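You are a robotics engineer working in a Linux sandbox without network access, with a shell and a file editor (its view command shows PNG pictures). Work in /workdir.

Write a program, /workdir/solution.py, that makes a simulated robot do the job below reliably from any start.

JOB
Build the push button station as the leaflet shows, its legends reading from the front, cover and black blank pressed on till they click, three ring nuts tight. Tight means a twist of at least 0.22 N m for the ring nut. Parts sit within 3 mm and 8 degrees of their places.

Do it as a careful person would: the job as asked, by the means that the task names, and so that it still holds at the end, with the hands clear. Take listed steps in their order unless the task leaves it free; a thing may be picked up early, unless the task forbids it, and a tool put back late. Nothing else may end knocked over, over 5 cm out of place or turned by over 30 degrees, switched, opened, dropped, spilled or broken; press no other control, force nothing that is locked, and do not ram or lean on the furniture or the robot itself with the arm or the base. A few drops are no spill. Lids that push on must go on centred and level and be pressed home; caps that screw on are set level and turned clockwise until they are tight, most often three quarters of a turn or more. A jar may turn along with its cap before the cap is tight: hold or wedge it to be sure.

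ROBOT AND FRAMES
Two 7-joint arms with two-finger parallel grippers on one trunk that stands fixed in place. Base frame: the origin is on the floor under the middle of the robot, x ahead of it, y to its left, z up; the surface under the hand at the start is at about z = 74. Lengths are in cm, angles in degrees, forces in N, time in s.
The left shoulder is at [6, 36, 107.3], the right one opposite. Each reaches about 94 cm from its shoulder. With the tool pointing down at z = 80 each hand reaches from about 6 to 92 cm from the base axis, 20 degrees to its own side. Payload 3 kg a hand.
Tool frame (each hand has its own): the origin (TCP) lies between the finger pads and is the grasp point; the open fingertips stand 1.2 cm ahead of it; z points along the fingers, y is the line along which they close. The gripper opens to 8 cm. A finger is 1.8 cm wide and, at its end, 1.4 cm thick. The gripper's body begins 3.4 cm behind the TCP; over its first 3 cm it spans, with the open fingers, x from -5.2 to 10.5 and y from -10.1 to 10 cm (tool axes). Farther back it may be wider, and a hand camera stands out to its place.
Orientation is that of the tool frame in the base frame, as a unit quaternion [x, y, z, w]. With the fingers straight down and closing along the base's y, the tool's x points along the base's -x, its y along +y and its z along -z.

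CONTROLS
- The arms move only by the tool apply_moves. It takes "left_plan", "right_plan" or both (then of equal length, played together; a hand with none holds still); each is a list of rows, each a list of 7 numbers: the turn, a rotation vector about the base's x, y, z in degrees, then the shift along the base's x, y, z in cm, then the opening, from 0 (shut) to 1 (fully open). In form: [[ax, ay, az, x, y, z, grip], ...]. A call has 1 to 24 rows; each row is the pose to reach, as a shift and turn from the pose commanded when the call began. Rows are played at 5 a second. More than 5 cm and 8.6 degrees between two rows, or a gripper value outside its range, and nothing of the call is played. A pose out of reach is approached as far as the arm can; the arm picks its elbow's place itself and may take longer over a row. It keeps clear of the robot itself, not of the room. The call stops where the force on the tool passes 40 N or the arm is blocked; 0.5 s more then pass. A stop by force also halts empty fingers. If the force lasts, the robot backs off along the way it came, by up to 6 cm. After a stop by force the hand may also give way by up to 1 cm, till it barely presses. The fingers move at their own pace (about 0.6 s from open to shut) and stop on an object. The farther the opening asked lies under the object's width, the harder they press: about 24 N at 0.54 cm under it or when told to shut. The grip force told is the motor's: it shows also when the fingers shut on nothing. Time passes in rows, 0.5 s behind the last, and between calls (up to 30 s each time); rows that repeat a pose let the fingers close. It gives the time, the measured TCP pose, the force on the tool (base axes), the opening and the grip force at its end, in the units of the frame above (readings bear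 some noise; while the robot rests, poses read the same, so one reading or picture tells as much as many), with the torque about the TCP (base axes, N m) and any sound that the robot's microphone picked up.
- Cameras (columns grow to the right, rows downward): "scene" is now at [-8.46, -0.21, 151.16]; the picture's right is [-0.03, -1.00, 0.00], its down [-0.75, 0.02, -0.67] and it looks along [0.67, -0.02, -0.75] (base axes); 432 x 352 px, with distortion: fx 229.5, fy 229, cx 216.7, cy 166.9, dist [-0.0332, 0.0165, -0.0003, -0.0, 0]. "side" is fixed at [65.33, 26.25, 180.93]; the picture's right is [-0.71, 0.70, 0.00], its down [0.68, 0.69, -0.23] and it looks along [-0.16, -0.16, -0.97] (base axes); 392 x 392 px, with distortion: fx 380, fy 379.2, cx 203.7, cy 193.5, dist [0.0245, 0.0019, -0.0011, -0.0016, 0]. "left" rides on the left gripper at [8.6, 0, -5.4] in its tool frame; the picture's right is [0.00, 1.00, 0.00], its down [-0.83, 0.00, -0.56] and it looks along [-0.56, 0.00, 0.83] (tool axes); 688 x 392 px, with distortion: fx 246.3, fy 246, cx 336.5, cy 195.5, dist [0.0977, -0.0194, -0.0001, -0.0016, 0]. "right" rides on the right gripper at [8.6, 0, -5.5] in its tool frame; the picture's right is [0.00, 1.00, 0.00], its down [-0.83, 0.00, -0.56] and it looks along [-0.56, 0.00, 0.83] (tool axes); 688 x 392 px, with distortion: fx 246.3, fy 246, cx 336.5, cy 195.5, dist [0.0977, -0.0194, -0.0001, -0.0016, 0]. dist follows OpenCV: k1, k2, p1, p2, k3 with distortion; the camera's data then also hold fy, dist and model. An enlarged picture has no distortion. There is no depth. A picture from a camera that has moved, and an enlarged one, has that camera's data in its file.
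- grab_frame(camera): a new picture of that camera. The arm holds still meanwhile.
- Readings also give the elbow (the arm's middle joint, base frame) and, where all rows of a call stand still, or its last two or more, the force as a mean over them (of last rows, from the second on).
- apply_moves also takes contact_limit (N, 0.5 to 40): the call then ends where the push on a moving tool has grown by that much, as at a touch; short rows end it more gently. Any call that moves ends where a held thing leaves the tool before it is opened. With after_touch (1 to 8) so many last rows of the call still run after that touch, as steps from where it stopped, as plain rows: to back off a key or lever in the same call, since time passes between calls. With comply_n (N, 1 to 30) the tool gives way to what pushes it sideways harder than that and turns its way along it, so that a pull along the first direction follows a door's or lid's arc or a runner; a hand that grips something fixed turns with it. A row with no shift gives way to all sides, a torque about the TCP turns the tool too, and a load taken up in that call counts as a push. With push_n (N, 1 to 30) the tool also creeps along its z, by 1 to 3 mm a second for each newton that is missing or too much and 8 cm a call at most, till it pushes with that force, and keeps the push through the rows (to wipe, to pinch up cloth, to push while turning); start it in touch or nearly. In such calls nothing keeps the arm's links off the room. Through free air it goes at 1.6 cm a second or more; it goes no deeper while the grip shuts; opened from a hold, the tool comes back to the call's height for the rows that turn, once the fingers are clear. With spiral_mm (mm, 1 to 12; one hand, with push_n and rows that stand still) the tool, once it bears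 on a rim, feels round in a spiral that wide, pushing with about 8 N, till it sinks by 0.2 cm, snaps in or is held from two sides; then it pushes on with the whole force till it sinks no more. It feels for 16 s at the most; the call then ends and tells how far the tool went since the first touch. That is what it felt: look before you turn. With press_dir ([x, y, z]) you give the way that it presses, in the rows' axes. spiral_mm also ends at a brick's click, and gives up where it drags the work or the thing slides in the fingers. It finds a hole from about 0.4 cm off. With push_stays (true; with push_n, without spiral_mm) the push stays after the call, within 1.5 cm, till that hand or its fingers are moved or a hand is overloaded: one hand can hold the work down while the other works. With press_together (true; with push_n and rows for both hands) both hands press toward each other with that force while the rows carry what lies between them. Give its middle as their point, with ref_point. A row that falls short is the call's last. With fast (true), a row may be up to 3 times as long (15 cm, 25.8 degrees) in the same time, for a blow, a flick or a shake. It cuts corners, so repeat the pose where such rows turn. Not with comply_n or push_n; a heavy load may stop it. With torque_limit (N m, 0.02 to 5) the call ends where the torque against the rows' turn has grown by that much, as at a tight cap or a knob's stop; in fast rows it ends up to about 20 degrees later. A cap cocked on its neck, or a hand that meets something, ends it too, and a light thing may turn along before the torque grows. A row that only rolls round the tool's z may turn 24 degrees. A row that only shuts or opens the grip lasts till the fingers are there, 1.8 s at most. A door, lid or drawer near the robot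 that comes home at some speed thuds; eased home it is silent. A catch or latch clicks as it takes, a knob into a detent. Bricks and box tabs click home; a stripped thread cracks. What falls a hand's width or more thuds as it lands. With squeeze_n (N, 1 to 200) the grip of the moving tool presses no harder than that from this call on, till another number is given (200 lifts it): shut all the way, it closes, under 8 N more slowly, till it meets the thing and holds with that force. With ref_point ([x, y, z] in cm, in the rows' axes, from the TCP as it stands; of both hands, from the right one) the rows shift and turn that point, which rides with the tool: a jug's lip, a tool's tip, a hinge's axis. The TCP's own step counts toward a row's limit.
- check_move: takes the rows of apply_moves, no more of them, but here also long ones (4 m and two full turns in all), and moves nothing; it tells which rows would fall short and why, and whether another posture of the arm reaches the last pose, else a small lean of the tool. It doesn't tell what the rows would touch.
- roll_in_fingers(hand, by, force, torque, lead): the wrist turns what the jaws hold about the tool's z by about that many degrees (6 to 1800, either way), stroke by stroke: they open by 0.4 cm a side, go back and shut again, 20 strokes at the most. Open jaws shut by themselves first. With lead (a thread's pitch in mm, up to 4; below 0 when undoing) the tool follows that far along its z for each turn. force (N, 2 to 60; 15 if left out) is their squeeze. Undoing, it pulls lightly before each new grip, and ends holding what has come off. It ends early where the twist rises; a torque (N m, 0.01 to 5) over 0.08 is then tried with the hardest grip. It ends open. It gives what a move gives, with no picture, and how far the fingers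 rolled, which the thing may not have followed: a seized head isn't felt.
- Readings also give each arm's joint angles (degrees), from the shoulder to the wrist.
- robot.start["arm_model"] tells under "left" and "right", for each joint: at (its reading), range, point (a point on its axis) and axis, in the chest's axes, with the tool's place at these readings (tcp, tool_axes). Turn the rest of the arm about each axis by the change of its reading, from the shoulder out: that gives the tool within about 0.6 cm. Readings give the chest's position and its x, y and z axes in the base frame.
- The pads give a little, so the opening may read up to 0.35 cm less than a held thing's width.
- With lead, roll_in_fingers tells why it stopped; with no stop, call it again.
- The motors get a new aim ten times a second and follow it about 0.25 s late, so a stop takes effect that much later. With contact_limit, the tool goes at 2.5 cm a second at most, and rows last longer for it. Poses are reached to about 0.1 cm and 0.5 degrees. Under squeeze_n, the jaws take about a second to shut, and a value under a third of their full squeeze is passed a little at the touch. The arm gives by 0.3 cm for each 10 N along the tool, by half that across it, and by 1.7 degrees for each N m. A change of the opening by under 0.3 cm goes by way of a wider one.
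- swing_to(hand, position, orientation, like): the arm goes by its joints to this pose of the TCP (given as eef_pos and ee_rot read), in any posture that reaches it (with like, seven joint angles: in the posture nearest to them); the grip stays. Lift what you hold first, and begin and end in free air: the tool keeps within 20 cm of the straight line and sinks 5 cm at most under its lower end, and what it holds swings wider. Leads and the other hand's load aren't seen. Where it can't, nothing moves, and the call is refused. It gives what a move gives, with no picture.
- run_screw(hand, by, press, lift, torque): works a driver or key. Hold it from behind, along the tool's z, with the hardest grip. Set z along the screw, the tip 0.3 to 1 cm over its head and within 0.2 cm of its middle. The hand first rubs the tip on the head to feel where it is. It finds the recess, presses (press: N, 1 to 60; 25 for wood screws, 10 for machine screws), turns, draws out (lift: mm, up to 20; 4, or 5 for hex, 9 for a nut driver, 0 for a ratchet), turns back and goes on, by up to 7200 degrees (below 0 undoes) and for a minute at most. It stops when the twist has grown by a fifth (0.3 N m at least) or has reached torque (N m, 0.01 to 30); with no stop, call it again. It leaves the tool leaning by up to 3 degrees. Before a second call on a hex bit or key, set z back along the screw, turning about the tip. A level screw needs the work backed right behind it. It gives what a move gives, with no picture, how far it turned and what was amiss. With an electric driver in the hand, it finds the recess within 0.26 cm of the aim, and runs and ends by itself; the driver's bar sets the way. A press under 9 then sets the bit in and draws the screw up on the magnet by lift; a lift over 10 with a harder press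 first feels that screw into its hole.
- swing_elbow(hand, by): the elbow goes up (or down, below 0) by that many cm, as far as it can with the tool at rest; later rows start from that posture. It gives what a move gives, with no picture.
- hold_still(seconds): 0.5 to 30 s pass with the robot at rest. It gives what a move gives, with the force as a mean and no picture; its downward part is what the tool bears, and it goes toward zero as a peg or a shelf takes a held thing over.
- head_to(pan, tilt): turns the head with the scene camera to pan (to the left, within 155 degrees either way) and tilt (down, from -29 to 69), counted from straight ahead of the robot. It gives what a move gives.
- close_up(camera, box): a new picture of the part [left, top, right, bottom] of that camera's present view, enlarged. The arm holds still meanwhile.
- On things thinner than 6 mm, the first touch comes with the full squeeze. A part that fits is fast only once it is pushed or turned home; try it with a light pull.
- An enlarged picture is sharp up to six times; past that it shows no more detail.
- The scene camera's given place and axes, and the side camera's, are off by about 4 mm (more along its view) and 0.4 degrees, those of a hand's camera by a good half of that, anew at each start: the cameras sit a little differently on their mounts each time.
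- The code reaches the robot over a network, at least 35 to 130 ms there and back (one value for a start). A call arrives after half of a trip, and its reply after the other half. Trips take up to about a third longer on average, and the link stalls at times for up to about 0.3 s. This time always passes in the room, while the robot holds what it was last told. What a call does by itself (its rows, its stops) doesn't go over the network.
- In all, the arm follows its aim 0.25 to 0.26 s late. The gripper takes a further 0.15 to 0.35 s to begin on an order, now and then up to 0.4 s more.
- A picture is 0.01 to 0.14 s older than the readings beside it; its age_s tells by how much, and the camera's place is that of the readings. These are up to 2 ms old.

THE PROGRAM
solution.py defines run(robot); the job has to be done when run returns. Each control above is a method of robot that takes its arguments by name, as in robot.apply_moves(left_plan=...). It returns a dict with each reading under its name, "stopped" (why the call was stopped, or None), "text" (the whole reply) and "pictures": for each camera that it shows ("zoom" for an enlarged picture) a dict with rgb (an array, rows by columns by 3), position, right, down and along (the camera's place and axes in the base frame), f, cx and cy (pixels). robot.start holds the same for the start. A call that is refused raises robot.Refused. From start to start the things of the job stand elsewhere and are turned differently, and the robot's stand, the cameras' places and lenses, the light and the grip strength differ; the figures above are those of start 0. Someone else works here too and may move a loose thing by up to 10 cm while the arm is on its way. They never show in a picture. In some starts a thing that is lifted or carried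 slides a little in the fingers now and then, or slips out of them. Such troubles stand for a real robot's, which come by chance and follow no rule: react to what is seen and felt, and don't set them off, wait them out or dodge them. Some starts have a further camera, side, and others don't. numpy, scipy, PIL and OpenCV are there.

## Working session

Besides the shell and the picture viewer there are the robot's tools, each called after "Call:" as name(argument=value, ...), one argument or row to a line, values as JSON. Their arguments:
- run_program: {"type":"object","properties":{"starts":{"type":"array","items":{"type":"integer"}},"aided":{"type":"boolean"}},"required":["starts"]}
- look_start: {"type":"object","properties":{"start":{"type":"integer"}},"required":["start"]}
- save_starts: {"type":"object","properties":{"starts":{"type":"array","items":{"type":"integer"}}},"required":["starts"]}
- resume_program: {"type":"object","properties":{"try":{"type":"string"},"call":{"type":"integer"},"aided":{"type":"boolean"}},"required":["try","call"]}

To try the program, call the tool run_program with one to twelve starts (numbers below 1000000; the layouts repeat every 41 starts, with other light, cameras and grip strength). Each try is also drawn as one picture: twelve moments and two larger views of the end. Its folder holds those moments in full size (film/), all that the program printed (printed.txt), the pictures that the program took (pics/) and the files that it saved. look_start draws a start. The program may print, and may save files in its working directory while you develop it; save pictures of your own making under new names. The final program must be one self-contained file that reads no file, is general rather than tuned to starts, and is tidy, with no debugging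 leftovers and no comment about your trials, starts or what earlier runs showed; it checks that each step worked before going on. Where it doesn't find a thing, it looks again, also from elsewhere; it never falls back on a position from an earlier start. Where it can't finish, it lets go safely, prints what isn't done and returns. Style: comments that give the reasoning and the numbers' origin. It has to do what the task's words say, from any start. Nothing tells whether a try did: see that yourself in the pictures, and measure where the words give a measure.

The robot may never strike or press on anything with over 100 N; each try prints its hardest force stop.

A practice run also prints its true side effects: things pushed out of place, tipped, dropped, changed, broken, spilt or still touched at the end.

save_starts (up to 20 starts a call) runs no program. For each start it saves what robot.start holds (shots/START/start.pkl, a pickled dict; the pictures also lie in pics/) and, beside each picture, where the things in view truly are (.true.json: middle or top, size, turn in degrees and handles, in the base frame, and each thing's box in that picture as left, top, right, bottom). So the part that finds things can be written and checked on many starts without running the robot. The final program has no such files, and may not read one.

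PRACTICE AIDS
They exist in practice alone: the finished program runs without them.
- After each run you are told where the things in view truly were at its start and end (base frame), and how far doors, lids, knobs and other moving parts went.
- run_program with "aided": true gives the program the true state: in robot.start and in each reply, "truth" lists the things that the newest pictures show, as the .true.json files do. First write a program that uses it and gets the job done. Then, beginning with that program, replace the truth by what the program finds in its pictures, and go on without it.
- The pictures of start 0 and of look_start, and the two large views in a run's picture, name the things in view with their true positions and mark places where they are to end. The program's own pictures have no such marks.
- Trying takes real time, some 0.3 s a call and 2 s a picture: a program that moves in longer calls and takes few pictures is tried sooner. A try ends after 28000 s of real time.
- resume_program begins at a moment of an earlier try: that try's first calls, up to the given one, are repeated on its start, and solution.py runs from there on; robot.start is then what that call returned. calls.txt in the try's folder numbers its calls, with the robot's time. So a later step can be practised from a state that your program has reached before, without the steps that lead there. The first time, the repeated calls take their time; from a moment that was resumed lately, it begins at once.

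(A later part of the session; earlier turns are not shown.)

```bash
cd /workdir && sed -n 1540,2107p solution.py
```

```text
                self.suspects.add(name)


def cheapest(options, count):
    return sorted((option for option in options if option[0] < np.inf), key=lambda option: option[0])[:count]


# ---------------------------------------------------------------- the job

# goal: the part's pose, or None to turn it over. turn: that in its seat, or None for a stop on the way.
Plan = namedtuple('Plan', 'arm grasp width goal turn')

CAUGHT = ('cover', 'blank')         # held by catches, which take at about 5 N
FASTENED = (*CAUGHT, 'nut')
TIGHT, FIRM = 0.25, 0.31            # least and wanted twist: 0.22 is asked for, and the sensor errs by 0.02
GENTLE = 10                         # a squeeze under which the fingers slip over a nut's corners at about 0.2 N m


def off_the_board(tools):
    """These poses, raised till the fingertips clear the board, and a price for how far the part then falls."""
    drop = np.maximum(BOARD + 0.1 - fingers(6).lowest(tools), 0)
    tools = at(tools, tools[..., :3, 3] + drop[..., None] * (0, 0, 1))
    return tools, np.where((drop < 1.2) & (HAND.lowest(tools) > BOARD + 0.4), 4 * drop, np.inf)


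class Job(Cell):
    def __init__(self, robot):
        super().__init__(robot)
        self.missed = []            # tool poses at which a grasp has failed
        self.lain = []              # places from which a lying operator could not be stood up
        self.trails = {name: [] for name in SEATS}      # places from which a part did not go straight to its seat
        self.setbacks = Counter()

    def prepare(self):
        view = self.survey()
        surveyed = self.places.get('box')
        for arm in self.arms:
            self.persist(self.calibrate, arm)
        if surveyed is not None and gap(surveyed, self.places['box'])[0] < 3:
            self.head_error = (surveyed - self.places['box'])[:3, 3] * (1, 1, 0)
            for name in self.places.keys() - {'box'}:
                self.places[name] = pose(-self.head_error) @ self.places[name]
            view.camera = pose(-self.head_error) @ view.camera
            self.map_bench(view)

    @property
    def missing(self):
        return [name for name in SEATS if name not in self.built]

    def persist(self, step, *subject):
        """Tries a step till it works, or its subject has had a dozen setbacks."""
        while True:
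            try:
                return step(*subject)
            except MISHAPS as setback:
                print('Setback:', setback)
                self.strayed |= SEATS.keys() & subject
                self.setbacks[subject] += 1
                self.free_hands()
                if self.setbacks[subject] >= 12:
                    raise
            if 'box' in self.places:
                with suppress(*MISHAPS):
                    self.recheck()

    def free_hands(self):
        """Puts a held part down, at a free spot or else right under the hand, and draws the hands back."""
        for arm in self.arms:
            for _ in range(3):
                with suppress(*MISHAPS):
                    if arm.held and arm.contortion > 100:
                        self.straighten(arm, at(DOWN, (45, 20 * arm.sign, OVER_ALL + 16)))
                    if arm.held:
                        self.put_down(arm)
            if arm.held:
                with suppress(Setback):
                    T = arm.tool @ arm.in_hand
                    self.set_down(arm, raised(T, BOARD - SHAPES[arm.held].lowest(T)))
            while arm.lost:
                name, T = arm.lost.popitem()
                self.places[name] = at(upright(T), (*T[:2, 3], BOARD))
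            if not arm.opening:
                arm.open(arm.width + 1)
            if fingers(8).lowest(arm.tool) < OVER_ALL:
                arm.follow(arm.route(arm.tool, raised(backed(arm.tool, 3), 3), step=1), contact_limit=15)

    def fit(self, name):
        """Brings a part to its seat, by way of the board if no one grasp suits both places."""
        for _ in range(5):
            looker, views = self.locate(name)
            kind = SHAPES[name].kind
            if not self.on_seat(name, 1):
                self.engaged.discard(name)
            if kind not in FASTENED and self.on_seat(name, 0.3) and self.sits(name, looker):
                return
            # Operators in doubt come first, as soon as this part is off the station.
            hinders = self.suspects and not self.on_seat(name, 1)
            if hinders and not self.touches_station(name):
                return self.take_back(self.suspects)
            self.see_neighbours(name, views[0])
            shun = self.places['box'][:3, 3] if hinders else None
            if not (plan := self.choose(name, looker, shun)):
                # This brings the arms back to a plain posture, and shows the room that the built parts have left.
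                self.map_bench(self.head_view())
                plan = self.choose(name, looker, shun)
            if not plan:
                self.make_room(name)
                continue
            stays = name in self.engaged or kind in FASTENED and self.on_seat(name, 0.3)
            self.grip(name, plan, views)
            if plan.turn is not None:
                if not stays:
                    self.insert(name, plan)
                self.fasten(name, plan.arm)
                if not self.sits(name, plan.arm):
                    raise Setback(f'the {name} does not sit in its seat')
                return
            if plan.goal is None:
                self.strayed.add(name)
                self.put_down(self.hand_over(plan.arm))
            else:
                self.lain += [self.places[name][:3, 3]] * int(tilt(plan.goal) > 60)
                self.trails[name].append(self.places[name][:3, 3])
                self.put_down(plan.arm, plan.goal)
        raise Setback(f'the {name} gets no nearer to its seat')

    def touches_station(self, name):
        points = apply(inv(self.places['box']) @ self.places[name], SHAPES[name].points)
        return station_shape(self.built).distance(points).min() < 0.5

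    def take_back(self, names):
        """Counts these parts as loose again, so that they are looked at from all sides."""
        self.places.update({name: self.seat(name) for name in names})
        self.built = tuple(name for name in self.built if name not in names)
        self.strayed, self.suspects = self.strayed | names, self.suspects - names

    def make_room(self, name):
        """For a part that no hand can get at: moves the nearest loose one away, else drags it into the open."""
        T = self.places[name]
        away = {other: SHAPES[other].distance(apply(inv(self.places[other]) @ T, SHAPES[name].middle))
                for other in self.places.keys() & SEATS.keys() - self.engaged - {name}}
        for other in sorted(away, key=away.get):
            if away[other] < (10 if SHAPES[other].kind == 'operator' else 5):
                looker, views = self.locate(other)
                if (plan := self.choose(other, looker, T[:3, 3])) and plan.goal is not None:
                    self.grip(other, plan, views)
                    return self.put_down(plan.arm, plan.goal)
        if BOX.distance(apply(inv(self.places['box']), (*apply(T, SHAPES[name].middle)[:2], BOARD + 0.3))) < 0:
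            raise Setback(f'found no way to take the {name} off the station')
        return self.drag(name)

    # ------------------------------------------------------------ planning

    def choose(self, name, looker, shun=None):
        """The arm, grasp and goal that cost least and that the robot says it can reach, if any.

        With a place to shun, the part is only to be moved away from there.
        """
        shape, T = SHAPES[name], self.places[name]
        how, exact = HANDLING[shape.kind], grasps(shape)
        turns = spin(np.arange(how.turns) * 360 / how.turns)
        seats = self.seat(name) @ turns
        # At the seat the camera best looks across the box.
        at_seat = (np.where(tilt(exact.poses @ DOWN) < how.slant + 1, 0, np.inf)[:, None]
                   + 1.5 * abs((turns @ exact.poses[:, None])[..., 1, 0]))
        picks = self.picks(name, exact, looker)
        if name in self.engaged:
            return self.best_plan(name, exact, picks, seats, at_seat, how.stop + 0.3, turns)
        # A grasp that has failed before, or reaches into the clutter, is worse than a stop on the way.
        fair = min(prices.min() for prices in picks.values()) + 12
        direct = {arm: np.where(prices < fair, prices, np.inf) for arm, prices in picks.items()}
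        if shun is None and (plan := self.best_plan(name, exact, direct, seats, at_seat, how.stop + 0.3, turns)):
            return plan
        stops, costs = self.stops(name, T, shun)
        costs = costs + self.onward(name, exact, stops, [at_seat + arm.effort(seats @ exact.poses[:, None])
                                                         for arm in self.arms])
        plan = self.best_plan(name, exact, picks, stops, costs[None], 0.3)
        if not plan:
            # A pinch is too weak to stand an operator up, so that one is only laid elsewhere.
            rough, costs = pinches(shape), costs + 25 * (tilt(stops) < 60)
            picks = self.picks(name, rough, looker)
            plan = self.best_plan(name, rough, picks, stops, costs[None], 0.3)
            if not plan and tilt(T) > 100:
                plan = self.best_plan(name, rough, picks, raised(T, 3)[None], np.zeros((1, 1)), 0)
                return plan and plan._replace(goal=None)
        return plan

    def onward(self, name, holds, stops, at_seat):
        """A stop is as good as the next step from it: to the seat (at_seat: each arm's prices), or onto the foot."""
        tools, points, best = stops @ holds.poses[:, None], self.obstacles(name), np.full(len(stops), 30.0)
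        for arm, seated in zip(self.arms, at_seat):
            then = np.minimum(seated.min(1), np.where(tilt(holds.poses @ DOWN) < 56, 12, np.inf))
            prices = arm.effort(tools) + (holds.prices + then)[:, None]
            prices[HAND.lowest(tools) < BOARD + 0.4] = np.inf
            ways, prices = prices.argmin(0), prices.min(0)
            # To stand a part up, the hand leans far over it and needs much room.
            for j in np.flatnonzero((tilt(stops) > 60) & (prices < best)):
                prices[j] += self.crowding(arm, tools[ways[j], j], holds.widths[ways[j]] + 1.2, points)
            best = np.minimum(best, prices)
        return best

    def picks(self, name, holds, looker):
        """For each arm, the price of taking the part in each of these ways."""
        shape, T = SHAPES[name], self.places[name]
        tools, points, floor = T @ holds.poses, self.obstacles(name), min(shape.lowest(T), BOARD)
        possible = (HAND.lowest(tools) > BOARD) & (fingers(6).lowest(tools) > floor - 0.5) & (tilt(tools @ DOWN) < 75)
        picks = {}
        for arm in self.arms:
            prices = holds.prices + np.maximum(arm.effort(tools), arm.effort(backed(tools, 5))) + (arm is not looker)
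            picks[arm], usable = np.full(len(prices), np.inf), np.flatnonzero(possible & (prices < np.inf))
            for k in usable[np.argsort(prices[usable])]:
                misses = sum(np.less(gap(tools[k], miss), (1.2, 25)).all() for miss in self.missed)
                if misses < 2 and (picks[arm] < np.inf).sum() < 100:
                    crowding = self.crowding(arm, tools[k], holds.widths[k] + 1.2, points, floor)
                    picks[arm][k] = prices[k] + 15 * misses + crowding
        return picks

    def best_plan(self, name, holds, picks, goals, costs, height, turns=None):
        """costs: for each hold and goal. height: at which over its goal the part is let go."""
        points, options = self.obstacles(name), []
        for arm in self.arms:
            usable = np.flatnonzero(picks[arm] < np.inf)
            tools, drop = off_the_board(raised(goals @ holds.poses[usable, None], height))
            total = (picks[arm][:, None] + costs)[usable] + drop + arm.effort(raised(tools, 3))
            options += [(total[k, j], arm, usable[k], j, tools[k, j])
                        for k in range(len(usable)) for j in np.argsort(total[k])[:12]]
        options = [(cost + self.crowding(arm, place, holds.widths[k] + 1, points), arm, k, j, place)
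                   for cost, arm, k, j, place in cheapest(options, 300)]
        refusals = Counter()
        for _, arm, k, j, place in cheapest(options, 300):
            pick = self.places[name] @ holds.poses[k]
            if refusals[arm, k] < 2 and refusals.total() < 40:
                if self.reaches(arm, raised(pick, 7), pick, raised(pick, 7), raised(place, 5), place):
                    return Plan(arm, holds.poses[k], holds.widths[k], goals[j], None if turns is None else turns[j])
                refusals[arm, k] += 1
        return None

    def stops(self, name, T, shun=None):
        """Poses on the bare board in which the part, now at T, can be let go, and a price for each."""
        shape = SHAPES[name]
        ways = [(np.eye(4), 0)] + [(pose(turn=np.multiply(axis, angle)), 1 + angle / 10)
                                   for angle in HANDLING[shape.kind].tilts
                                   for axis in ((1, 0, 0), (-1, 0, 0), (0, 1, 0), (0, -1, 0))]
        if shape.kind == 'operator' and tilt(T) > 30:
            # One that can't be stood up from where it lies is first laid where there is room.
            ways += [(pose(turn=(0, 90, 0)) @ spin(angle), 8) for angle in (0, 90, 180, 270)]
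        spots = PLAN[::5, ::5][(self.vacant & self.bench)[::5, ::5]]
        spots = (pose(np.c_[spots, np.zeros(len(spots))])[:, None] @ spin(np.arange(0, 360, 30))).reshape(-1, 4, 4)
        near, found = spatial.cKDTree(np.r_[self.obstacles(name), self.clutter][:, :2]), []
        for attitude, price in ways:
            poses = raised(spots @ attitude, BOARD - shape.lowest(attitude))
            foot = apply(poses, shape.points[::len(shape.points) // 30 + 1])
            room = near.query(foot[..., :2], distance_upper_bound=8)[0].min(1)
            # The cover is so long that an end of it may have to stand out over the board's edge.
            overhang = 1 - on_plan(self.vacant, foot).mean(1)
            clear = on_plan(self.vacant | self.bench & ~self.board, foot).all(1) & (overhang < 0.3) & (room > 2)
            costs = price + norm(poses[:, :2, 3] - T[:2, 3], axis=1) / 15 + np.maximum(6 - room, 0) + 20 * overhang
            # Stops that have led nowhere are not made again.
            for place in [shun] * (shun is not None) + self.lain * int(tilt(attitude) > 60) + self.trails[name][1:]:
                costs += np.maximum(16 - norm(poses[:, :2, 3] - place[:2], axis=1), 0)
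            usable = np.flatnonzero(clear)[np.argsort(costs[clear])[:150 if price else 400]]
            found.append((poses[usable], costs[usable]))
        return map(np.concatenate, zip(*found))

    def nearest_stop(self, arm):
< truncated lines 266-279 >
...me]
        arm.opening = plan.width + 1.2
        self.travel(arm, backed(T @ plan.grasp, 6.5))
        view = arm.picture(apply(T, shape.corners))
        views = [*views, view]
        self.attend(name, *views)
        self.missed.append(T @ plan.grasp)
        if len(visible_edges(shape, T, view)) > 40 and measure(shape, T, [view], (0.3, 0.3, 0.3, 3, 3, 4))[1] < SEEN:
            raise Setback(f'the {name} is hidden, or no longer where it was')
        # Most likely it stands level: on the table, on the board, on rails or in its seat.
        levels = [TABLE, BOARD, BOARD + RAILS.get(shape.kind, 0)] + [self.seat(name)[2, 3]] * int(self.on_seat(name, 1))
        level = at(upright(T), (*T[:2, 3], min(levels, key=lambda z: abs(z - T[2, 3]))))
        likely = level, (0.3, 0.3, 0.005, 0.01, 0.01, 4)
        if not np.less(gap(T, level), (0.6, 8)).all():
            likely = T, (0.1, 0.1, 0.1, 2, 2, 2)
        T, _ = best_fit(shape, [T], views, likely, (0.3, 0.3, 0.3, 4, 4, 4))
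        self.places[name], tool = T, T @ plan.grasp
        if resolved(shape, T, views) is not T:
            raise Setback(f'the {name} does not lie as it seemed to')
        arm.move(backed(tool, 3.5))
        if arm.feel(tool, 0.4, 4) > 0.25:
            raise Setback(f'a finger met something on the way to the {name}')
        arm.settle(tool, 0.08)
        if fingers(8).lowest(tool) < shape.lowest(T) + 0.1 < BOARD + 0.3:
            # A plate flat on the bench is thinner than the camera's error, so the bench is felt for.
            arm.feel(raised(tool, -0.4), 0.06, 2)
        self.take(name, arm, inv(plan.grasp), plan.width)
        # It is held as it was seen, except that the fingers centre it.
        centred = arm.in_hand[1, 3]
        arm.in_hand = inv(arm.tool) @ T
        arm.in_hand[1, 3] = centred
        self.missed.pop()

    def take(self, name, arm, in_hand, width):
        arm.shut()
        if not max(width - 0.45, 0.08) < arm.width < width + 0.3:
            raise Setback(f'the fingers shut to {arm.width:.1f} cm on the {name}')
        arm.held, arm.in_hand = name, in_hand

    def lift(self, arm):
        if arm.feel(raised(arm.tool, 2.5), 0.5, 8) > 0.3:
            name = arm.held
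            self.missed.append(arm.tool)
            self.let_go(arm, 0.6)
            raise Setback(f'the {name} is caught on something')

    def hand_over(self, giver):
        """Passes an upturned part to the other hand, which can hold it the right way up; gives that arm."""
        name, taker, holds = giver.held, self.arms[giver is self.arms[0]], grasps(SHAPES[giver.held])
        own = np.r_[fingers(round(giver.width, 1)).fine_skin[:, :3], HAND.points]
        takes = [(price, G, width) for G, width, price in zip(giver.in_hand @ holds.poses, holds.widths, holds.prices)
                 if G[2, 2] < -0.6 and all(part.distance(apply(inv(G), own)).min() > 0.15
                                           for part in (HAND, fingers(width), fingers(width + 1.2)))]
        # The hands meet side on, high enough for their bodies to clear all that stands on the bench.
        meetings = [pose((x, 0, OVER_ALL + 12)) @ spin(yaw) @ pose(turn=(-lean * giver.sign, 0, 0)) @ DOWN @ spin(roll)
                    for x, yaw, lean, roll in product((45, 55), (-20, 0, 20), (75, 90), range(0, 360, 45))]
        options = [(price + giver.effort(T) + taker.effort(T @ G), T, G, width)
                   for T in meetings for price, G, width in takes]
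        self.lift(giver)
        for _, T, G, width in cheapest(options, 40):
            if self.reaches(giver, T) and taker.can_follow(backed(T @ G, 12)):
                break
        else:
            raise Setback(f'the hands cannot meet to turn the {name} over')
        self.travel(giver, T)
        taker.opening = width + 1.2
        self.travel(taker, backed(giver.tool @ G, 12))
        taker.move(backed(giver.tool @ G, 3))
        if taker.feel(giver.tool @ G, 0.4, 4) > 0.25:
            raise Setback(f'a finger met something on the way to the {name}')
        taker.settle(giver.tool @ G, 0.08)
        self.take(name, taker, inv(G) @ giver.in_hand, width)
        self.let_go(giver, 0.6)
        for arm in (giver, taker):
            arm.follow(arm.route(arm.tool, backed(arm.tool, 9)))
        self.park(giver)
        return taker

    def touch(self, name, point):
        """Sets the fingertips down on this point of a part, from whichever side has room; gives the arm."""
        turned = attitudes((-20, 0, 20, 35, 50))[2]
        tools = at(turned, point - 1.2 * turned[:, :3, 2])
        tools[:, 2, 3] += point[2] + 0.3 - fingers(0.5).lowest(tools)
        for arm in self.arms:
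            arm.opening = 0.5
        options = [(cost, arm, T) for arm in self.arms for cost, T in zip(arm.effort(tools), tools)]
        arm, T = self.go_over(options, 0.5, 3, name)
        arm.feel(raised(T, 0.4), 0.5, 3)
        arm.settle(raised(T, 0.4), 0.08)
        arm.feel(raised(T, -0.9), 0.12, 3)
        return arm

    def drag(self, name):
        """Slides a part out into the open under the fingertips: rubber grips it better than the board does."""
        shape, T = SHAPES[name], self.places[name]
        points, near = apply(T, shape.points), spatial.cKDTree(self.obstacles(name)[:, :2])

        def openness(shift):
            gaps = np.minimum(near.query((points + shift)[:, :2])[0], 4)
            return gaps.min() + gaps.mean() + 2 * on_plan(self.vacant, T[:3, 3] + shift)

        ways = spin(np.arange(0, 360, 15))[:, :3, 0]
        way = max(ways, key=lambda way: sum(openness(far * way) for far in range(1, 8)))
        arm = self.touch(name, np.r_[apply(T, shape.middle)[:2], points[:, 2].max()])
        arm.play(arm.route(arm.tool, pose(6 * way) @ arm.tool, step=0.4), push_n=4, press_dir=[0, 0, -1],
                 contact_limit=15)
        self.places[name] = pose(6 * way) @ T
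        arm.move(raised(arm.tool, 4), step=1)

    def see_held(self, arm, view):
        """Measures the part in the fingers. It can slide along the pads and turn about their axis."""
        shape, T = SHAPES[arm.held], view.tool @ arm.in_hand
        view.blockers = view.hand[:1] + self.things()
        turn = 2.5 if shape.kind == 'operator' else 0.5         # a round barrel has no flats to line it up
        slid = [raised(T, -by) for by in ((0.3, 1.4) if shape.kind == 'operator' else (0.3,))]
        likely = T, (0.1, 0.04, 0.015, 0.2, 0.2, turn)
        T, quality = best_fit(shape, slid, [view], likely, (0.4, 0.05, 0.4, 1, 6, turn), view.tool)
        if quality < 1.7 * SEEN:
            raise Setback(f'the {arm.held} is not to be made out in the fingers')
        arm.in_hand, view.hand[1] = inv(view.tool) @ T, (shape, T)

    def put_down(self, arm, goal=None):
        goal = self.nearest_stop(arm) if goal is None else goal
        self.lift(arm)
        self.carry(arm, raised(goal @ inv(arm.in_hand), 2.5))
        self.set_down(arm, goal)

    def set_down(self, arm, goal):
        """Lowers the part till it touches, at the goal or on the table beside the board, and lets go."""
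        arm.feel(raised(goal @ inv(arm.in_hand), -1.2), 0.25, 3)
        T = arm.tool @ arm.in_hand
        self.places[arm.held] = T if tilt(T) > 60 else at(upright(T), (*T[:2, 3], BOARD))
        self.let_go(arm, 0.6)

    def let_go(self, arm, by):
        arm.open(arm.width + 0.1 + 2 * by)
        arm.follow(arm.route(arm.tool, backed(arm.tool, 3.5), step=0.7))
        arm.move(backed(arm.tool, 3), rest=3)

    # ------------------------------------------------------------ fitting

    def aim(self, name, plan):
        """The tool's pose with the part in its seat. Both are measured in one picture, so its errors cancel."""
        arm, kind, corners = plan.arm, SHAPES[name].kind, SHAPES[name].corners
        # The cover would hide the box, so it is looked at from beside it.
        side = np.sign((inv(self.seat(name)) @ self.places[name])[0, 3])
        offset = pose((9 * side * (kind == 'cover'), 0, HANDLING[kind].hover))
        for _ in range(4):
            hover = self.seat(name) @ offset @ plan.turn @ inv(arm.in_hand)
            self.carry(arm, hover)
            view = arm.picture(np.r_[apply(arm.tool @ arm.in_hand, corners), apply(self.seat(name), corners)])
            self.see_held(arm, view)
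            if not self.see_station(view):
                self.locate('box', [arm])
            elif gap(hover, self.seat(name) @ offset @ plan.turn @ inv(arm.in_hand))[0] < 1:
                break
        else:
            raise Setback('the station is not to be seen from over it')
        seat = self.seat(name)
        if kind in ('plate', 'nut'):
            # An operator has 0.13 cm of play, twice that of the part that goes over its barrel.
            operator = name.replace(kind, 'operator')
            self.attend(operator, view)
            T, quality = measure(SHAPES[operator], self.seat(operator), [view], (0.08, 0.08, 0.02, 0.3, 0.3, 0.01))
            if quality > SEEN:
                seat = pose((apply(T, (0, 0, 5.8)) - self.seat(operator)[:3, 3]) * (1, 1, 0)) @ seat
        return seat @ plan.turn @ inv(arm.in_hand)

    def lower(self, arm, goal, how):
        """Feels the part down into its close fit; true if it went in."""
        arm.move(at(goal, (*goal[:2, 3], arm.tool[2, 3])))
        if arm.feel(raised(goal, how.entry + 0.3), 0.4, 4) > 0.3:
            return False
        arm.settle(raised(goal, how.entry + 0.3), 0.03)
        bottom = raised(goal, how.stop - 0.15)
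        arm.feel(bottom, 0.12, 4)
        # Caught on the rim, it mostly slides in under a light push. A spiral would drag a part that has.
        for options in ({}, dict(spiral_mm=2)):
            if arm.tool[2, 3] - bottom[2, 3] > 0.55:
                arm.press(5, **options)
        return arm.tool[2, 3] - bottom[2, 3] < 0.55

    def insert(self, name, plan):
        arm, how = plan.arm, HANDLING[SHAPES[name].kind]
        self.lift(arm)
        for _ in range(3):
            goal = self.aim(name, plan)
            if self.lower(arm, goal, how):
                self.places[name] = goal @ arm.in_hand
                return
            arm.move(raised(arm.tool, how.entry + 1.5), step=0.8)
        raise Setback(f'the {name} does not go in')

    def fasten(self, name, arm):
        """Screws or presses the part home, if it is one of those, and lets go."""
        kind = SHAPES[name].kind
        if kind == 'nut':
            arm.press(4)
            self.engaged.add(name)
            self.screw(name, arm)
        for force in {'cover': (6, 12, 20), 'blank': (6,)}.get(kind, ()):
            if self.robot.catches <= CAUGHT.index(kind):
                arm.press(force, 10)
        if kind in CAUGHT and self.robot.catches > CAUGHT.index(kind):
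            self.engaged.add(name)
        self.let_go(arm, 0.6 if kind == 'nut' else 0.35)

    def screw(self, name, arm):
        """Runs the held nut down in half turns, about three whole ones, and tightens it where the twist rises."""
        # Each new grip is on the nut's axis, with the fingertips 0.4 cm over the plate.
        axis = np.r_[(arm.tool @ arm.in_hand)[:2, 3], self.seat(name)[2, 3] + 1.62]
        arm.held = None
        for _ in range(14):
            # The thread's pitch is 0.15 cm. The tool sinks a little faster, so that it never pulls.
            angle = np.clip(100 - arm.wound, 5, 176)
            free = arm.turn(angle, 7.5, axis, 0.22 * angle / 360, squeeze_n=GENTLE, torque_limit=0.1)
            if (not free or arm.twist > 0.1) and self.tighten(arm, axis):
                return
            arm.open(5.2)
            arm.roll_back(axis)
            arm.shut(GENTLE)
            if abs(arm.width - 3.8) > 0.45:
                raise Setback(f'the fingers shut to {arm.width:.1f} cm on the {name}')
        raise Setback(f'the {name} did not get tight')

    @staticmethod
    def tighten(arm, axis):
        """Turns a seated nut on with the full grip, till it is firm or forces the fingers open; true if it is tight.

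        The twist grows by about 0.012 N m a degree. Single readings scatter by 0.05, so four are averaged.
        """
        arm.shut()
        twists, best = [0, 0, 0], 0
        while len(twists) < 30 and best < FIRM and arm.width < arm.span + 0.15:
            arm.turn(1.5, 1.5, axis)
            twists.append(arm.twist)
            best = max(best, np.mean(twists[-4:]))
        return best > TIGHT

    def latch(self):
        """Taps on the blank and the cover while a catch is open; lightly, as over 10 N can spring the blank's."""
        caught = [other for other in reversed(CAUGHT) if other in self.built]
        for force, other in product((6, 10) if 'blank' in caught else (6, 12, 20), caught):
            if self.robot.catches < len(caught):
                arm = self.touch(other, apply(self.seat(other), (0, 0, SHAPES[other].corners[:, 2].max())))
                arm.press(force, 8)
                arm.move(raised(arm.tool, 4), step=0.7, rest=3)
        if self.robot.catches < len(caught):
            self.take_back({self.built[-1]} & {*CAUGHT})
            raise Setback(f'the {" or the ".join(caught)} has not clicked home')

    def sits(self, name, arm):
        """Looks whether the part sits in its seat. One view tells depth badly, so doubt calls for more."""
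        shape, views = SHAPES[name], []
        turn = 20 if shape is NUT else 3
        for yaw in (None, 75, -75):
            if views:
                self.go_and_face([arm], self.seat(name)[:3, 3], 16, yaw_and_lean(views[0].tool)[0] + yaw)
            views.append(arm.picture(apply(self.seat(name), shape.corners + 5 * unit(shape.corners * (1, 1, 0)))))
            if not self.see_station(views[-1]):
                raise Setback('the station is not where it was')
            self.attend(name, views[-1])
            seated = at(upright(self.places[name]), self.seat(name)[:3, 3])
            likely = seated, (0.1, 0.1, 0.05, 0.5, 0.5, turn)
            T, quality = best_fit(shape, [seated], views, likely, (0.2, 0.2, 0.6, 6, 6, turn))
            if quality > 1.5 * SEEN and gap(T, seated)[0] < 0.25 and tilt(T) < 4 and resolved(shape, T, views) is T:
                del self.places[name]
                self.built += (name,)
                self.strayed.discard(name)
                if name == 'cover':
                    self.suspects = set()
                return True
        self.places[name] = T
        return False


def run(robot):
    job = Job(robot)
    try:
        job.prepare()
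        while job.missing:
            job.persist(job.fit, job.missing[0])
            job.persist(job.latch)
    except MISHAPS as reason:
        print('Gave up:', reason)
    for arm in job.arms:
        with suppress(*MISHAPS):
            job.park(arm)
    undone = job.missing + ['the click of each catch'] * (job.robot.catches < len(CAUGHT))
    print('Not done: ' + ', '.join(undone) if undone else 'The station is built.')
```

```bash
cd /workdir && sed -n 955,1185p solution.py
```

```text
            try:
                reply = getattr(self.robot, name)(**arguments)
            except self.robot.Refused as refusal:
                raise Setback(f'{name} was refused: {refusal}') from refusal
            heard = str(reply.get('heard'))
            self.catches += heard.count('snap') - heard.count('pop')
            return reply
        return call


def yaw_and_lean(T):
    """A tool's orientation as a turn about the vertical and the lean (a rotation vector) after it."""
    lean = unit(np.cross((0, 0, -1), T[..., :3, 2])) * tilt(T @ DOWN)[..., None]
    return heading(pose(turn=-lean) @ T @ DOWN), lean


def backed(T, by):
    """The tool's pose drawn back along its fingers."""
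    return T @ pose((0, 0, -by))


class Arm:
    def __init__(self, robot, side):
        self.robot, self.side, self.reading = robot, side, robot.start
        self.sign = 1 if side == 'left' else -1
        self.shoulder = np.add(robot.start['chest position'], robot.start['arm_model'][side]['point'][0])
        self.rest = at(DOWN, self.shoulder + (23, 27 * self.sign, -2))      # out of the head camera's view
        self.opening = 8.0
        self.held, self.in_hand = None, None        # the part's name, and its pose in the tool frame
        self.span = 0.0                             # the opening at which it was gripped
        self.lost = {}                              # parts that slipped out, and where
        self.lens = robot.start['pictures'][side]
        self.mount = inv(self.tool) @ camera_pose(self.lens)
        self.correction = np.eye(4)                 # how the camera really sits on its mount

    @property
    def tool(self):
        return pose(self.reading[self.side + '_eef_pos'],
                    Rotation.from_quat(self.reading[self.side + '_ee_rot']).as_rotvec(degrees=True))

    @property
    def width(self):
        return self.reading[self.side + '_gripper_width']

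    @property
    def twist(self):
        return self.reading[self.side + '_ft_torque'][2]

    @property
    def joints(self):
        return np.array(self.reading[self.side + '_joint angles'])

    @property
    def wound(self):
        """How far the last joint is rolled clockwise. It can go at least 119 degrees either way."""
        return -self.sign * self.joints[6]

    @property
    def contortion(self):
        """How far upper arm or forearm is rolled; under 45 degrees in a plain posture with the tool down."""
        return abs(self.joints[[2, 4]]).max()

    def wrist(self, T):
        """The middle of the wrist: by the arm's model 20.7 cm behind the TCP, 8.8 cm toward the shoulder."""
        behind = backed(T, 20.7)[..., :3, 3]
        inward = unit((self.shoulder - behind) * (1, 1, 0))
        return behind + 8.8 * (pose(turn=yaw_and_lean(T)[1])[..., :3, :3] @ inward[..., None])[..., 0]

    def mid_yaw(self, T):
        """The yaw at which the last joint is in the middle of its range, 164 degrees from each end."""
        out = backed(T, 20.7)[..., :3, 3] - self.shoulder
        return np.degrees(np.arctan2(out[..., 1], out[..., 0])) - 45 * self.sign

    def roll(self, T):
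        return wrapped(yaw_and_lean(T)[0] - self.mid_yaw(T))

    def effort(self, T):
        """How awkward these poses are. From shoulder to wrist, the arm is straight at 71 cm and folded up at 22."""
        stretch, roll = norm(self.wrist(T) - self.shoulder, axis=-1), abs(self.roll(T))
        effort = (np.maximum(abs(stretch - 47) - 15, 0) / 3 + 2 * np.maximum(27 - stretch, 0)
                  + (roll / 100) ** 3 + tilt(T @ DOWN) / 12)
        return np.where((stretch > 70.5) | (stretch < 22) | (roll > 162), np.inf, effort)

    def route(self, *poses, step=4.4, turn=7.6, least=0):
        """Rows from the first pose through the others, in arcs round the shoulder and within the last joint's range.

        A row may be 5 cm and 8.6 degrees long; the steps leave a margin for the arm's error.
        """
        keys, path = [], []
        for T in poses:
            x, y, z = T[:3, 3] - self.shoulder
            keys.append(np.r_[np.arctan2(y, x), np.hypot(x, y), z, yaw_and_lean(T)[1], self.mid_yaw(T) + self.roll(T)])
        for a, b in zip(keys, keys[1:]):
            d = b - a
            length = norm(d[:3] * (max(a[1], b[1]), 1, 1))
            rows = int(np.ceil(max(length / step, (norm(d[3:6]) + abs(d[6])) / turn, least) - 1e-3))
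            path += [pose(self.shoulder + (k[1] * np.cos(k[0]), k[1] * np.sin(k[0]), k[2]), k[3:6]) @ spin(k[6]) @ DOWN
                     for k in np.linspace(a, b, rows + 1)[1:]]
        return path or [poses[-1]]

    def plan(self, path):
        tool, rows, turn = self.tool, [], np.zeros(3)
        for T in path:
            # Past half a turn the rotation vector has to run on: flipped, it asks for the other way round.
            short = turn_between(tool, T)
            turn = min(short, short - 360 * unit(short), key=lambda way: norm(way - turn))
            rows.append([*map(float, turn), *map(float, T[:3, 3] - tool[:3, 3]), self.opening / 8])
        return {self.side + '_plan': rows}

    def can_follow(self, *poses):
        routes = (self.route(self.tool, *poses, step=step, turn=1.5 * step) for step in (15, 25, 60))
        try:
            reply = self.robot.check_move(**self.plan(next((rows for rows in routes if len(rows) <= 24), poses)))
        except Setback:
            return False
        return self.side + ' hand would fall short' not in reply

    def play(self, path, **options):
        """One call; true if it ran to its end."""
        self.reading = self.robot.apply_moves(**self.plan(path), **options)
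        if self.held and self.width < self.span / 2:
            name, self.held = self.held, None
            self.lost[name] = self.tool @ self.in_hand
            raise Setback(f'the {name} slipped out of the fingers')
        if self.held and self.width < self.span - 0.3:
            if abs(self.width - 2.3) < 0.2 and SHAPES[self.held].kind == 'operator':
                self.in_hand = self.in_hand @ pose((0, 0, -2.2))        # it hangs by its cap
            self.span = self.width
            raise Setback(f'the {self.held} has slid in the fingers')
        return not self.reading['stopped']

    def follow(self, path, **options):
        """Plays the path call by call, as long as the arm keeps up with it."""
        return all(np.less(gap(self.tool, path[k]), (4.95, 8.55)).all() and self.play(path[k:k + 24], **options)
                   for k in range(0, len(path), 24))

    def move(self, *poses, step=4.4, rest=1):
        """A move through free air. Before a picture the arm needs about 4 rows to come to rest."""
        path = self.route(self.tool, *poses, step=step)
        self.follow(path + path[-1:] * rest)
        distance, angle = gap(self.tool, poses[-1])
        if distance > 1.2 or angle > 5:
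            raise Setback(f'the {self.side} arm stopped {distance:.1f} cm and {angle:.0f} degrees short')

    def settle(self, goal, within=0.04):
        """Rows count from the pose last commanded, so asking again for what is missing takes up the error."""
        for _ in range(5):
            off = (goal - self.tool)[:3, 3]
            if norm(off * (1, 1, 0.5)) < within and gap(self.tool, goal)[1] < 0.7:
                break
            aim = nudged(self.tool, 0.7 * np.r_[off, turn_between(self.tool, goal)])
            self.play(self.route(self.tool, aim) + [aim])

    def feel(self, goal, step, limit):
        """Goes toward the goal; gives the distance that is left if it meets something, else 0."""
        start = self.tool
        if self.follow(self.route(start, goal, step=step), contact_limit=limit):
            return 0.0
        return (goal - self.tool)[:3, 3] @ unit((goal - start)[:3, 3])

    def press(self, force, rows=6, **options):
        self.play([self.tool] * rows, push_n=force, press_dir=[0, 0, -1], **options)

    def turn(self, angle, step, about, sink=0.0, **options):
        """Turns the tool clockwise round the vertical through a point; true if nothing stopped it."""
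        shares = np.linspace(0, 1, int(np.ceil(angle / step)) + 1)[1:]
        turns = pose(about - np.outer(shares, (0, 0, sink))) @ spin(-angle * shares) @ pose(-about)
        return self.play(turns @ self.tool, **options)

    def roll_back(self, place):
        """Rolls the last joint far back, 0.6 cm over this place and by whole flats of a nut, and comes down on it."""
        angle = 45 * round((-85 - self.wound) / 45)
        rows = at(self.tool, place + (0, 0, 0.6)) @ spin(angle * np.clip(np.arange(-1, 13) / 11, 0, 1))
        if not self.play([*rows, at(rows[-1], place), at(rows[-1], place)], torque_limit=0.2):
            raise Setback('a finger caught on something beside the nut')
        self.settle(at(spin(yaw_and_lean(self.tool)[0]) @ DOWN, place), 0.08)

    def swing(self, goal):
        """Goes to the goal by the joints, into a plain posture: rows alone can wind joints up to their ends."""
        x, y, _ = goal[:3, 3] - self.shoulder
        bearing = -self.sign * np.degrees(np.arctan2(y, x))
        self.reading = self.robot.swing_to(hand=self.side, position=goal[:3, 3].tolist(),
                                           orientation=Rotation.from_matrix(goal[:3, :3]).as_quat().tolist(),
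                                           like=[bearing, -25, 0, 140, 0, 65, bearing])

    def open(self, opening):
        self.held, self.opening = None, min(opening, 8.0)
        self.play([self.tool])

    def shut(self, force=200):
        self.opening = 0.0
        self.play([self.tool], squeeze_n=force)
        self.span = self.width

    def picture(self, points=None):
        """An undistorted picture of the whole view or, enlarged, of the part that holds these points."""
        size = np.array(self.lens['rgb'].shape[1::-1])
        middle, half = size / 2, size / 2
        if points is not None:
            local = apply(inv(self.tool @ self.mount), points)
            uv = (self.lens['cx'], self.lens['cy']) + self.lens['f'] * local[:, :2] / np.maximum(local[:, 2:], 1)
            half = half * np.clip(((np.ptp(uv, axis=0) + 50) / size).max(), 0.3, 1)
            middle = np.clip((uv.min(0) + uv.max(0)) / 2, half, size - half)
        reply = self.robot.close_up(camera=self.side, box=[float(v) for v in (*(middle - half), *(middle + half))])
        view = View(reply['pictures']['zoom'], self.correction)
        view.tool = view.given @ inv(self.mount)
        view.hand = [(fingers(round(self.width, 1)), view.tool)]
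        if self.held:
            view.hand.append((SHAPES[self.held], view.tool @ self.in_hand))
        return view


# ---------------------------------------------------------------- what stands where

# Shadows and like colours hide up to half of a part's edges, while a chance fit meets about a fifth.
SEEN = 0.22         # least score of a sighting, and least share of its edges that a part shows
FAINT = 0.07        # least score of a sighting from afar that is worth a closer look
SURE = 0.36         # least score of a sighting that is acted on
OVER_ALL = 84.0     # 2 cm over a standing operator, wherever someone may have put it
BY_EASE = sorted(SHAPES, key=lambda name: (SHAPES[name] is NUT, -SHAPES[name].radius))


def best_fit(shape, others, views, likely, spread, axes=np.eye(4)):
    """Measures from the likely pose and spread; the others have to fit clearly better to be believed."""
    narrow = measure(shape, likely[0], views, likely[1], axes)
    wide = max((measure(shape, T, views, spread, axes) for T in others), key=lambda fit: fit[1])
    return wide if wide[1] > 1.1 * narrow[1] else narrow


def attitudes(leans):
    """The tool pointing down at many yaws and these leans: the angles and the poses."""
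```

```bash
cd /workdir && cat src/z_dev.py | head -150; cat build.py; cat lg.sh
```

```text
# ================================================================ development harness (not in the final file)
import pickle as _pk, time as _tm, sys as _sys, traceback as _tb, os as _os
np.set_printoptions(precision=2, suppress=True, linewidth=200)
_LOG = None; _S = dict(calls=0, t=0, views=0, truth=[], t0=0, fits=0)
def _log(*a): print(f"[{_S['calls']} {_S['t']:.0f}s]", *a, file=_LOG, flush=True)
def _p(T): return f"{T[:3,3]} h{heading(T):.1f} t{tilt(T):.1f}"
def _tp(T): y, l = yaw_and_lean(T); return f"{T[:3,3]} y{y:.1f} l{norm(l):.1f}"
class _Robot:
    def __init__(s, r): s._r = r; s.start = r.start; s.Refused = r.Refused
    def __getattr__(s, n):
        f = getattr(s._r, n)
        def g(**k):
            _S['calls'] += 1
            try: r = f(**k)
            except s.Refused as e:
                _log('REFUSED', n, str(e)[:300]); raise
            _S['t'] = r.get('t', _S['t'])
            if r.get('truth'): _S['truth'] = r['truth']
            if n == 'check_move' and 'every row' not in r['text']: _log('  check', r['text'][:200])
            if n == 'roll_in_fingers': _log('  roll', k['by'], r[k['hand'] + '_eef_pos'], {a: b for a, b in r.items() if not a.startswith(('left', 'right', 'chest', 'head', 'text', 'pictures', 'truth'))}, 'w', r[k['hand'] + '_gripper_width'])
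            if n == 'roll_in_fingers' and 'come off' in r['text']: _log('  text', r['text'][:400].replace('\n', ' | '))
            if n not in ('apply_moves', 'roll_in_fingers') and r.get('heard'): _log('  heard in', n, r['heard'])
            if n == 'swing_to': _log('  swing', k['hand'], r[k['hand'] + '_joint angles'], r['stopped'])
            if n == 'apply_moves':
                h = 'left' if 'left_plan' in k else 'right'
                o = {a: b for a, b in k.items() if not a.endswith('_plan')}
                T = pose(r[h + '_eef_pos'], Rotation.from_quat(r[h + '_ee_rot']).as_rotvec(degrees=True))
                ex = {a: b for a, b in r.items() if not a.startswith(('left', 'right', 'chest', 'head', 'stopped')) and a not in ('t', 'text', 'pictures', 'truth')}
                who = [f.name for f in _tb.extract_stack()[-9:-1] if f.name not in ('play', '_pl', 'call', 'follow', '<genexpr>', 'w', 'g')][-2:]
                _log(' ', '.'.join(who), h[0], len(k[h + '_plan']), o or '', _tp(T), 'F', r[h + '_wrist_force'], 'Tz', r[h + '_ft_torque'][2], 'w', r[h + '_gripper_width'], f"g{r[h + '_finger_force']}" if 'shut' in who or 'turn' in who else '', ('J ' + str([round(j) for j in r[h + '_joint angles']])) if 'travel' in who else '',
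                     ('STOP ' + r['stopped'][11:].replace('the force on the tool changed by as much as was asked','contact').split('; the commanded')[0][:130]) if r['stopped'] else '', str(ex)[:200] if ex else '')
            return r
        return g
_view_init = View.__init__
def _vi(self, picture, correction=np.eye(4)):
    _view_init(self, picture, correction); _S['views'] += 1; self.n = _S['views']; self.picture = picture; self.truth = _S['truth']
View.__init__ = _vi
def _name(shape):
    return next((n for n, s in SHAPES.items() if s is shape), 'station')
def _true(shape, T):
    c = apply(T, shape.middle); key = {'nut': 'ring nut', 'blank': 'blank', 'box': 'station box', 'cover': 'station cover'}.get(shape.kind, _name(shape).split()[0] + (' b' if shape.kind == 'operator' else ' l'))
    ts = [t for t in _S['truth'] if key in t['name'] and 'centre' in t]
    if not ts: return ''
    t = min(ts, key=lambda t: norm(np.array(t['centre']) - c))
    if shape.kind == 'box': c = apply(T, (0, 1, 1.9))
    return f"err {c - t['centre']} true y{t.get('yaw')} t{t.get('tilt')}"
def _save(view):
    if not getattr(view, 'saved', 0):
        view.saved = 1; cv2.imwrite(f'v{view.n:03d}.png', view.rgb[..., ::-1])
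def _dump(what, shape, views, **k):
    _S['fits'] += 1
    for v in views: _save(v)
    def ref(s): return ('fingers', round(-2 * s.prisms[1].outline[:, 1].max(), 1)) if s.kind == 'hand' else _name(s)
    rec = dict(k, what=what, i=_S['fits'], shape=_name(shape), built=_JOB.built, views=[dict(n=v.n, pic={a: b for a, b in v.picture.items() if a != 'rgb'}, camera=v.camera, tool=getattr(v, 'tool', None), blockers=[(ref(s), T) for s, T in v.blockers]) for v in views])
    if 'known' in rec: rec['known'] = [(ref(s), T) for s, T in rec['known']]
    _pk.dump(rec, _REC); _REC.flush()
    return _S['fits']
_measure, _sight, _align = measure, sight, align
def measure(shape, T, views, spread, axes=np.eye(4)):
    R, q = _measure(shape, T, views, spread, axes)
    if not _S.get('quiet'):
        i = _dump('measure', shape, views, T=T, spread=spread, axes=axes, R=R, q=q)
        d = inv(axes)[:3, :3]
        _log(f"  fit#{i} {_tb.extract_stack()[-2].name.replace('<genexpr>', 'wide')} {_name(shape)} v{[v.n for v in views]} q{q:.2f} d{d @ (apply(R, shape.middle) - apply(T, shape.middle))} r{d @ turn_between(T, R)} -> {_p(R)}", _true(shape, R))
    return R, q
def sight(shape, view, known=(), last=None, tries=5):
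    _S['quiet'] = 1; f = _sight(shape, view, known, last, tries); _S['quiet'] = 0
    i = _dump('sight', shape, [view], known=list(known), last=last, found=f, R=f[0][1] if f else None)
    _log(f"  sight#{i} {_name(shape)} v{view.n}", [round(float(s), 2) for s, _ in f], (_p(f[0][1]) + ' ' + _true(shape, f[0][1])) if f else '')
    return f
def align(shape, views, places, spread, **k):
    x, q = _align(shape, views, places, spread, **k)
    if len(spread) > 6:
        for v in views: _save(v)
        _log('  calib', [v.n for v in views], x, f'q{q:.2f}')
    return x, q
_hunt = Hunter.hunt
def _h(self, views, known, point, levels, starts):
    _S['quiet'] = 1; f = _hunt(self, views, known, point, levels, starts); _S['quiet'] = 0
    truth = {(t['name'], tuple(t['centre'])): t for v in views for t in v.truth if 'centre' in t}
    i = _dump('hunt', self.shape, views, known=list(known), point=point, levels=levels.astype(np.float16), starts=starts, found=f, R=f[0][1], truth=list(truth.values()))
    _log(f"  hunt#{i} {_name(self.shape)} v{[v.n for v in views]}", [round(float(s), 2) for s, _ in f], _p(f[0][1]), _true(self.shape, f[0][1]))
    return f
Hunter.hunt = _h
_leg = by_legend
def by_legend(shape, T, views):
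    R = _leg(shape, T, views)
    if R is not T or tilt(T) > 90: _log('  legend: tilt', round(tilt(T)), '->', round(tilt(R)))
    return R
_ends = by_ends
def by_ends(shape, T, views):
    R = _ends(shape, T, views)
    if R is not T: _log('  ENDS shift', (R - T)[:3, 3])
    return R
_play = Arm.play; _RNG = np.random.default_rng(); _DROPPED = set()
def _pl(self, path, **options):
    who = [f.name for f in _tb.extract_stack()]
    if DROP and self.held and 'insert' in who and self.held not in _DROPPED:
        lift = 'lift' in who; carry = 'carry' in who and 'aim' in who and len(path) > 8
        if carry: _DROPPED.add(self.held)
        if lift and _RNG.random() < DROP * .25 or carry and _RNG.random() < DROP * .75:
            _DROPPED.add(self.held)
            k = int(_RNG.integers(1, len(path))) if lift else int(_RNG.integers(len(path) - 3))
            plan = self.plan((list(path) + [path[-1]] * 4)[:min(k + 4, 24)])
            for row in plan[self.side + '_plan'][k:]: row[6] = min((self.width + 1) / 8, 1)
            _log('TEST DROP', self.held, 'lift' if lift else 'carry', k, len(path)); self.reading = self.robot.apply_moves(**plan); path = [self.tool] * 6; options = {}
    return _play(self, path, **options)
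Arm.play = _pl
def _wrap(cls, n):
    f = getattr(cls, n)
    def w(self, *a, **k):
        _log(n.upper(), *[x if isinstance(x, str) else x.side if isinstance(x, Arm) else '' for x in a], f"(wall {_tm.time() - _S['t0']:.0f})")
        if n == 'fit':
            _pk.dump(dict(places=self.places, built=self.built, clutter=self.clutter, vacant=self.vacant, bench=self.bench, board=self.board, rails=self.rails, strayed={s for s in self.strayed if isinstance(s, str)}, catches=self.robot.catches, engaged=self.engaged, head_error=self.head_error, arms=[(a_.correction, a_.opening, a_.mount, {**a_.lens, 'rgb': a_.lens['rgb'][..., :0]}) for a_ in self.arms]), open(f"state{_S['calls']}.pkl", 'wb'))
        try: r = f(self, *a, **k)
        except Exception as e:
            if not getattr(e, 'logged', 0):
                e.logged = 1; _log('SETBACK', type(e).__name__, e)
                if not isinstance(e, Setback): _log(_tb.format_exc()); print('ERROR', repr(e))
            raise
        if n == 'choose' and r: _log('  plan', r.arm.side, 'pick', _tp(self.places[a[0]] @ r.grasp), 'w', r.width, 'place', r.goal is not None and (_tp(r.goal @ r.grasp), round(tilt(r.goal))), 'FINAL' if r.turn is not None else 'STOPOVER')
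        return r
    setattr(cls, n, w)
for _n in ('survey', 'calibrate', 'fit', 'locate', 'choose', 'make_room', 'grip', 'insert', 'put_down', 'fasten', 'sits', 'free_hands', 'hunt', 'drag', 'hand_over', 'touch', 'straighten', 'recheck', 'take_back'): _wrap(Job, _n)
_pic = Arm.picture
def _picture(self, points=None):
    v = _pic(self, points); d = gap(v.tool, self.tool)
    if d[0] > 0.025: _log(f'  picture v{v.n} tool differs', (v.tool - self.tool)[:3, 3], f'{d[1]:.2f}')
    return v
Arm.picture = _picture
_job_init = Job.__init__
def _ji(self, robot):
    global _JOB
    _job_init(self, robot); _JOB = self
    if RESUME:
        st = _pk.loads(RESUME)
        for a_, (a_.correction, a_.opening, a_.mount, a_.lens) in zip(self.arms, st.pop('arms')): pass
        self.robot.catches = st.pop('catches'); self.__dict__.update(st); self.prepare = lambda: None
    fit = self.fit
    def fit2(name):
        if name in self.built: return
        if UNTIL and list(SEATS).index(name) >= UNTIL: raise KeyboardInterrupt
        return fit(name)
    self.fit = fit2
Job.__init__ = _ji
_run = run
def run(robot):
    global _LOG, _REC
    _LOG = open('log.txt', 'w'); _REC = open('fits.pkl', 'wb'); _S['t0'] = _tm.time()
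"""build.py [final] | [until=N] [resume=path] [exp=file] [drop=name:rows,...]"""
import sys,glob,pickle
a=dict(x.split('=') if '=' in x else (x,1) for x in sys.argv[1:])
src='\n'.join(open(f).read().rstrip('\n')+'\n' for f in sorted(glob.glob('/workdir/src/[a-y]_*.py')))
if 'final' not in a:
    res=st=None
    if 'resume' in a:
        res=open(a['resume'],'rb').read()
        s=pickle.load(open('/workdir/shots/0/start.pkl','rb'))
        st=pickle.dumps(dict(arm_model=s['arm_model'],pictures={k:{**v,'rgb':v['rgb'][...,:0]} for k,v in s['pictures'].items()}))
    src+=f"\nUNTIL={int(a.get('until',0))}\nDROP={float(a.get('drop',0))}\nRESUME={res!r}\nSTART={st!r}\n"+open('/workdir/src/z_dev.py').read()
    if 'exp' in a: src+='\n'+open(a['exp']).read()
open('/workdir/solution.py','w').write(src)
compile(src,'solution.py','exec'); print(len(src.splitlines()),'lines')
#!/bin/bash
# lg.sh run 'from pattern' [n] : part of a log
f=$(ls -d /workdir/runs/$1*| head -1)/log.txt; [ -d /workdir/runs/$1 ] && f=/workdir/runs/$1/log.txt
awk -v p="$2" '$0~p{s=1} s' $f | sed 's/  */ /g; s/, /,/g; s/{.contact_limit.: /{c/' | cut -c1-${W:-200} | head -${3:-50}
```

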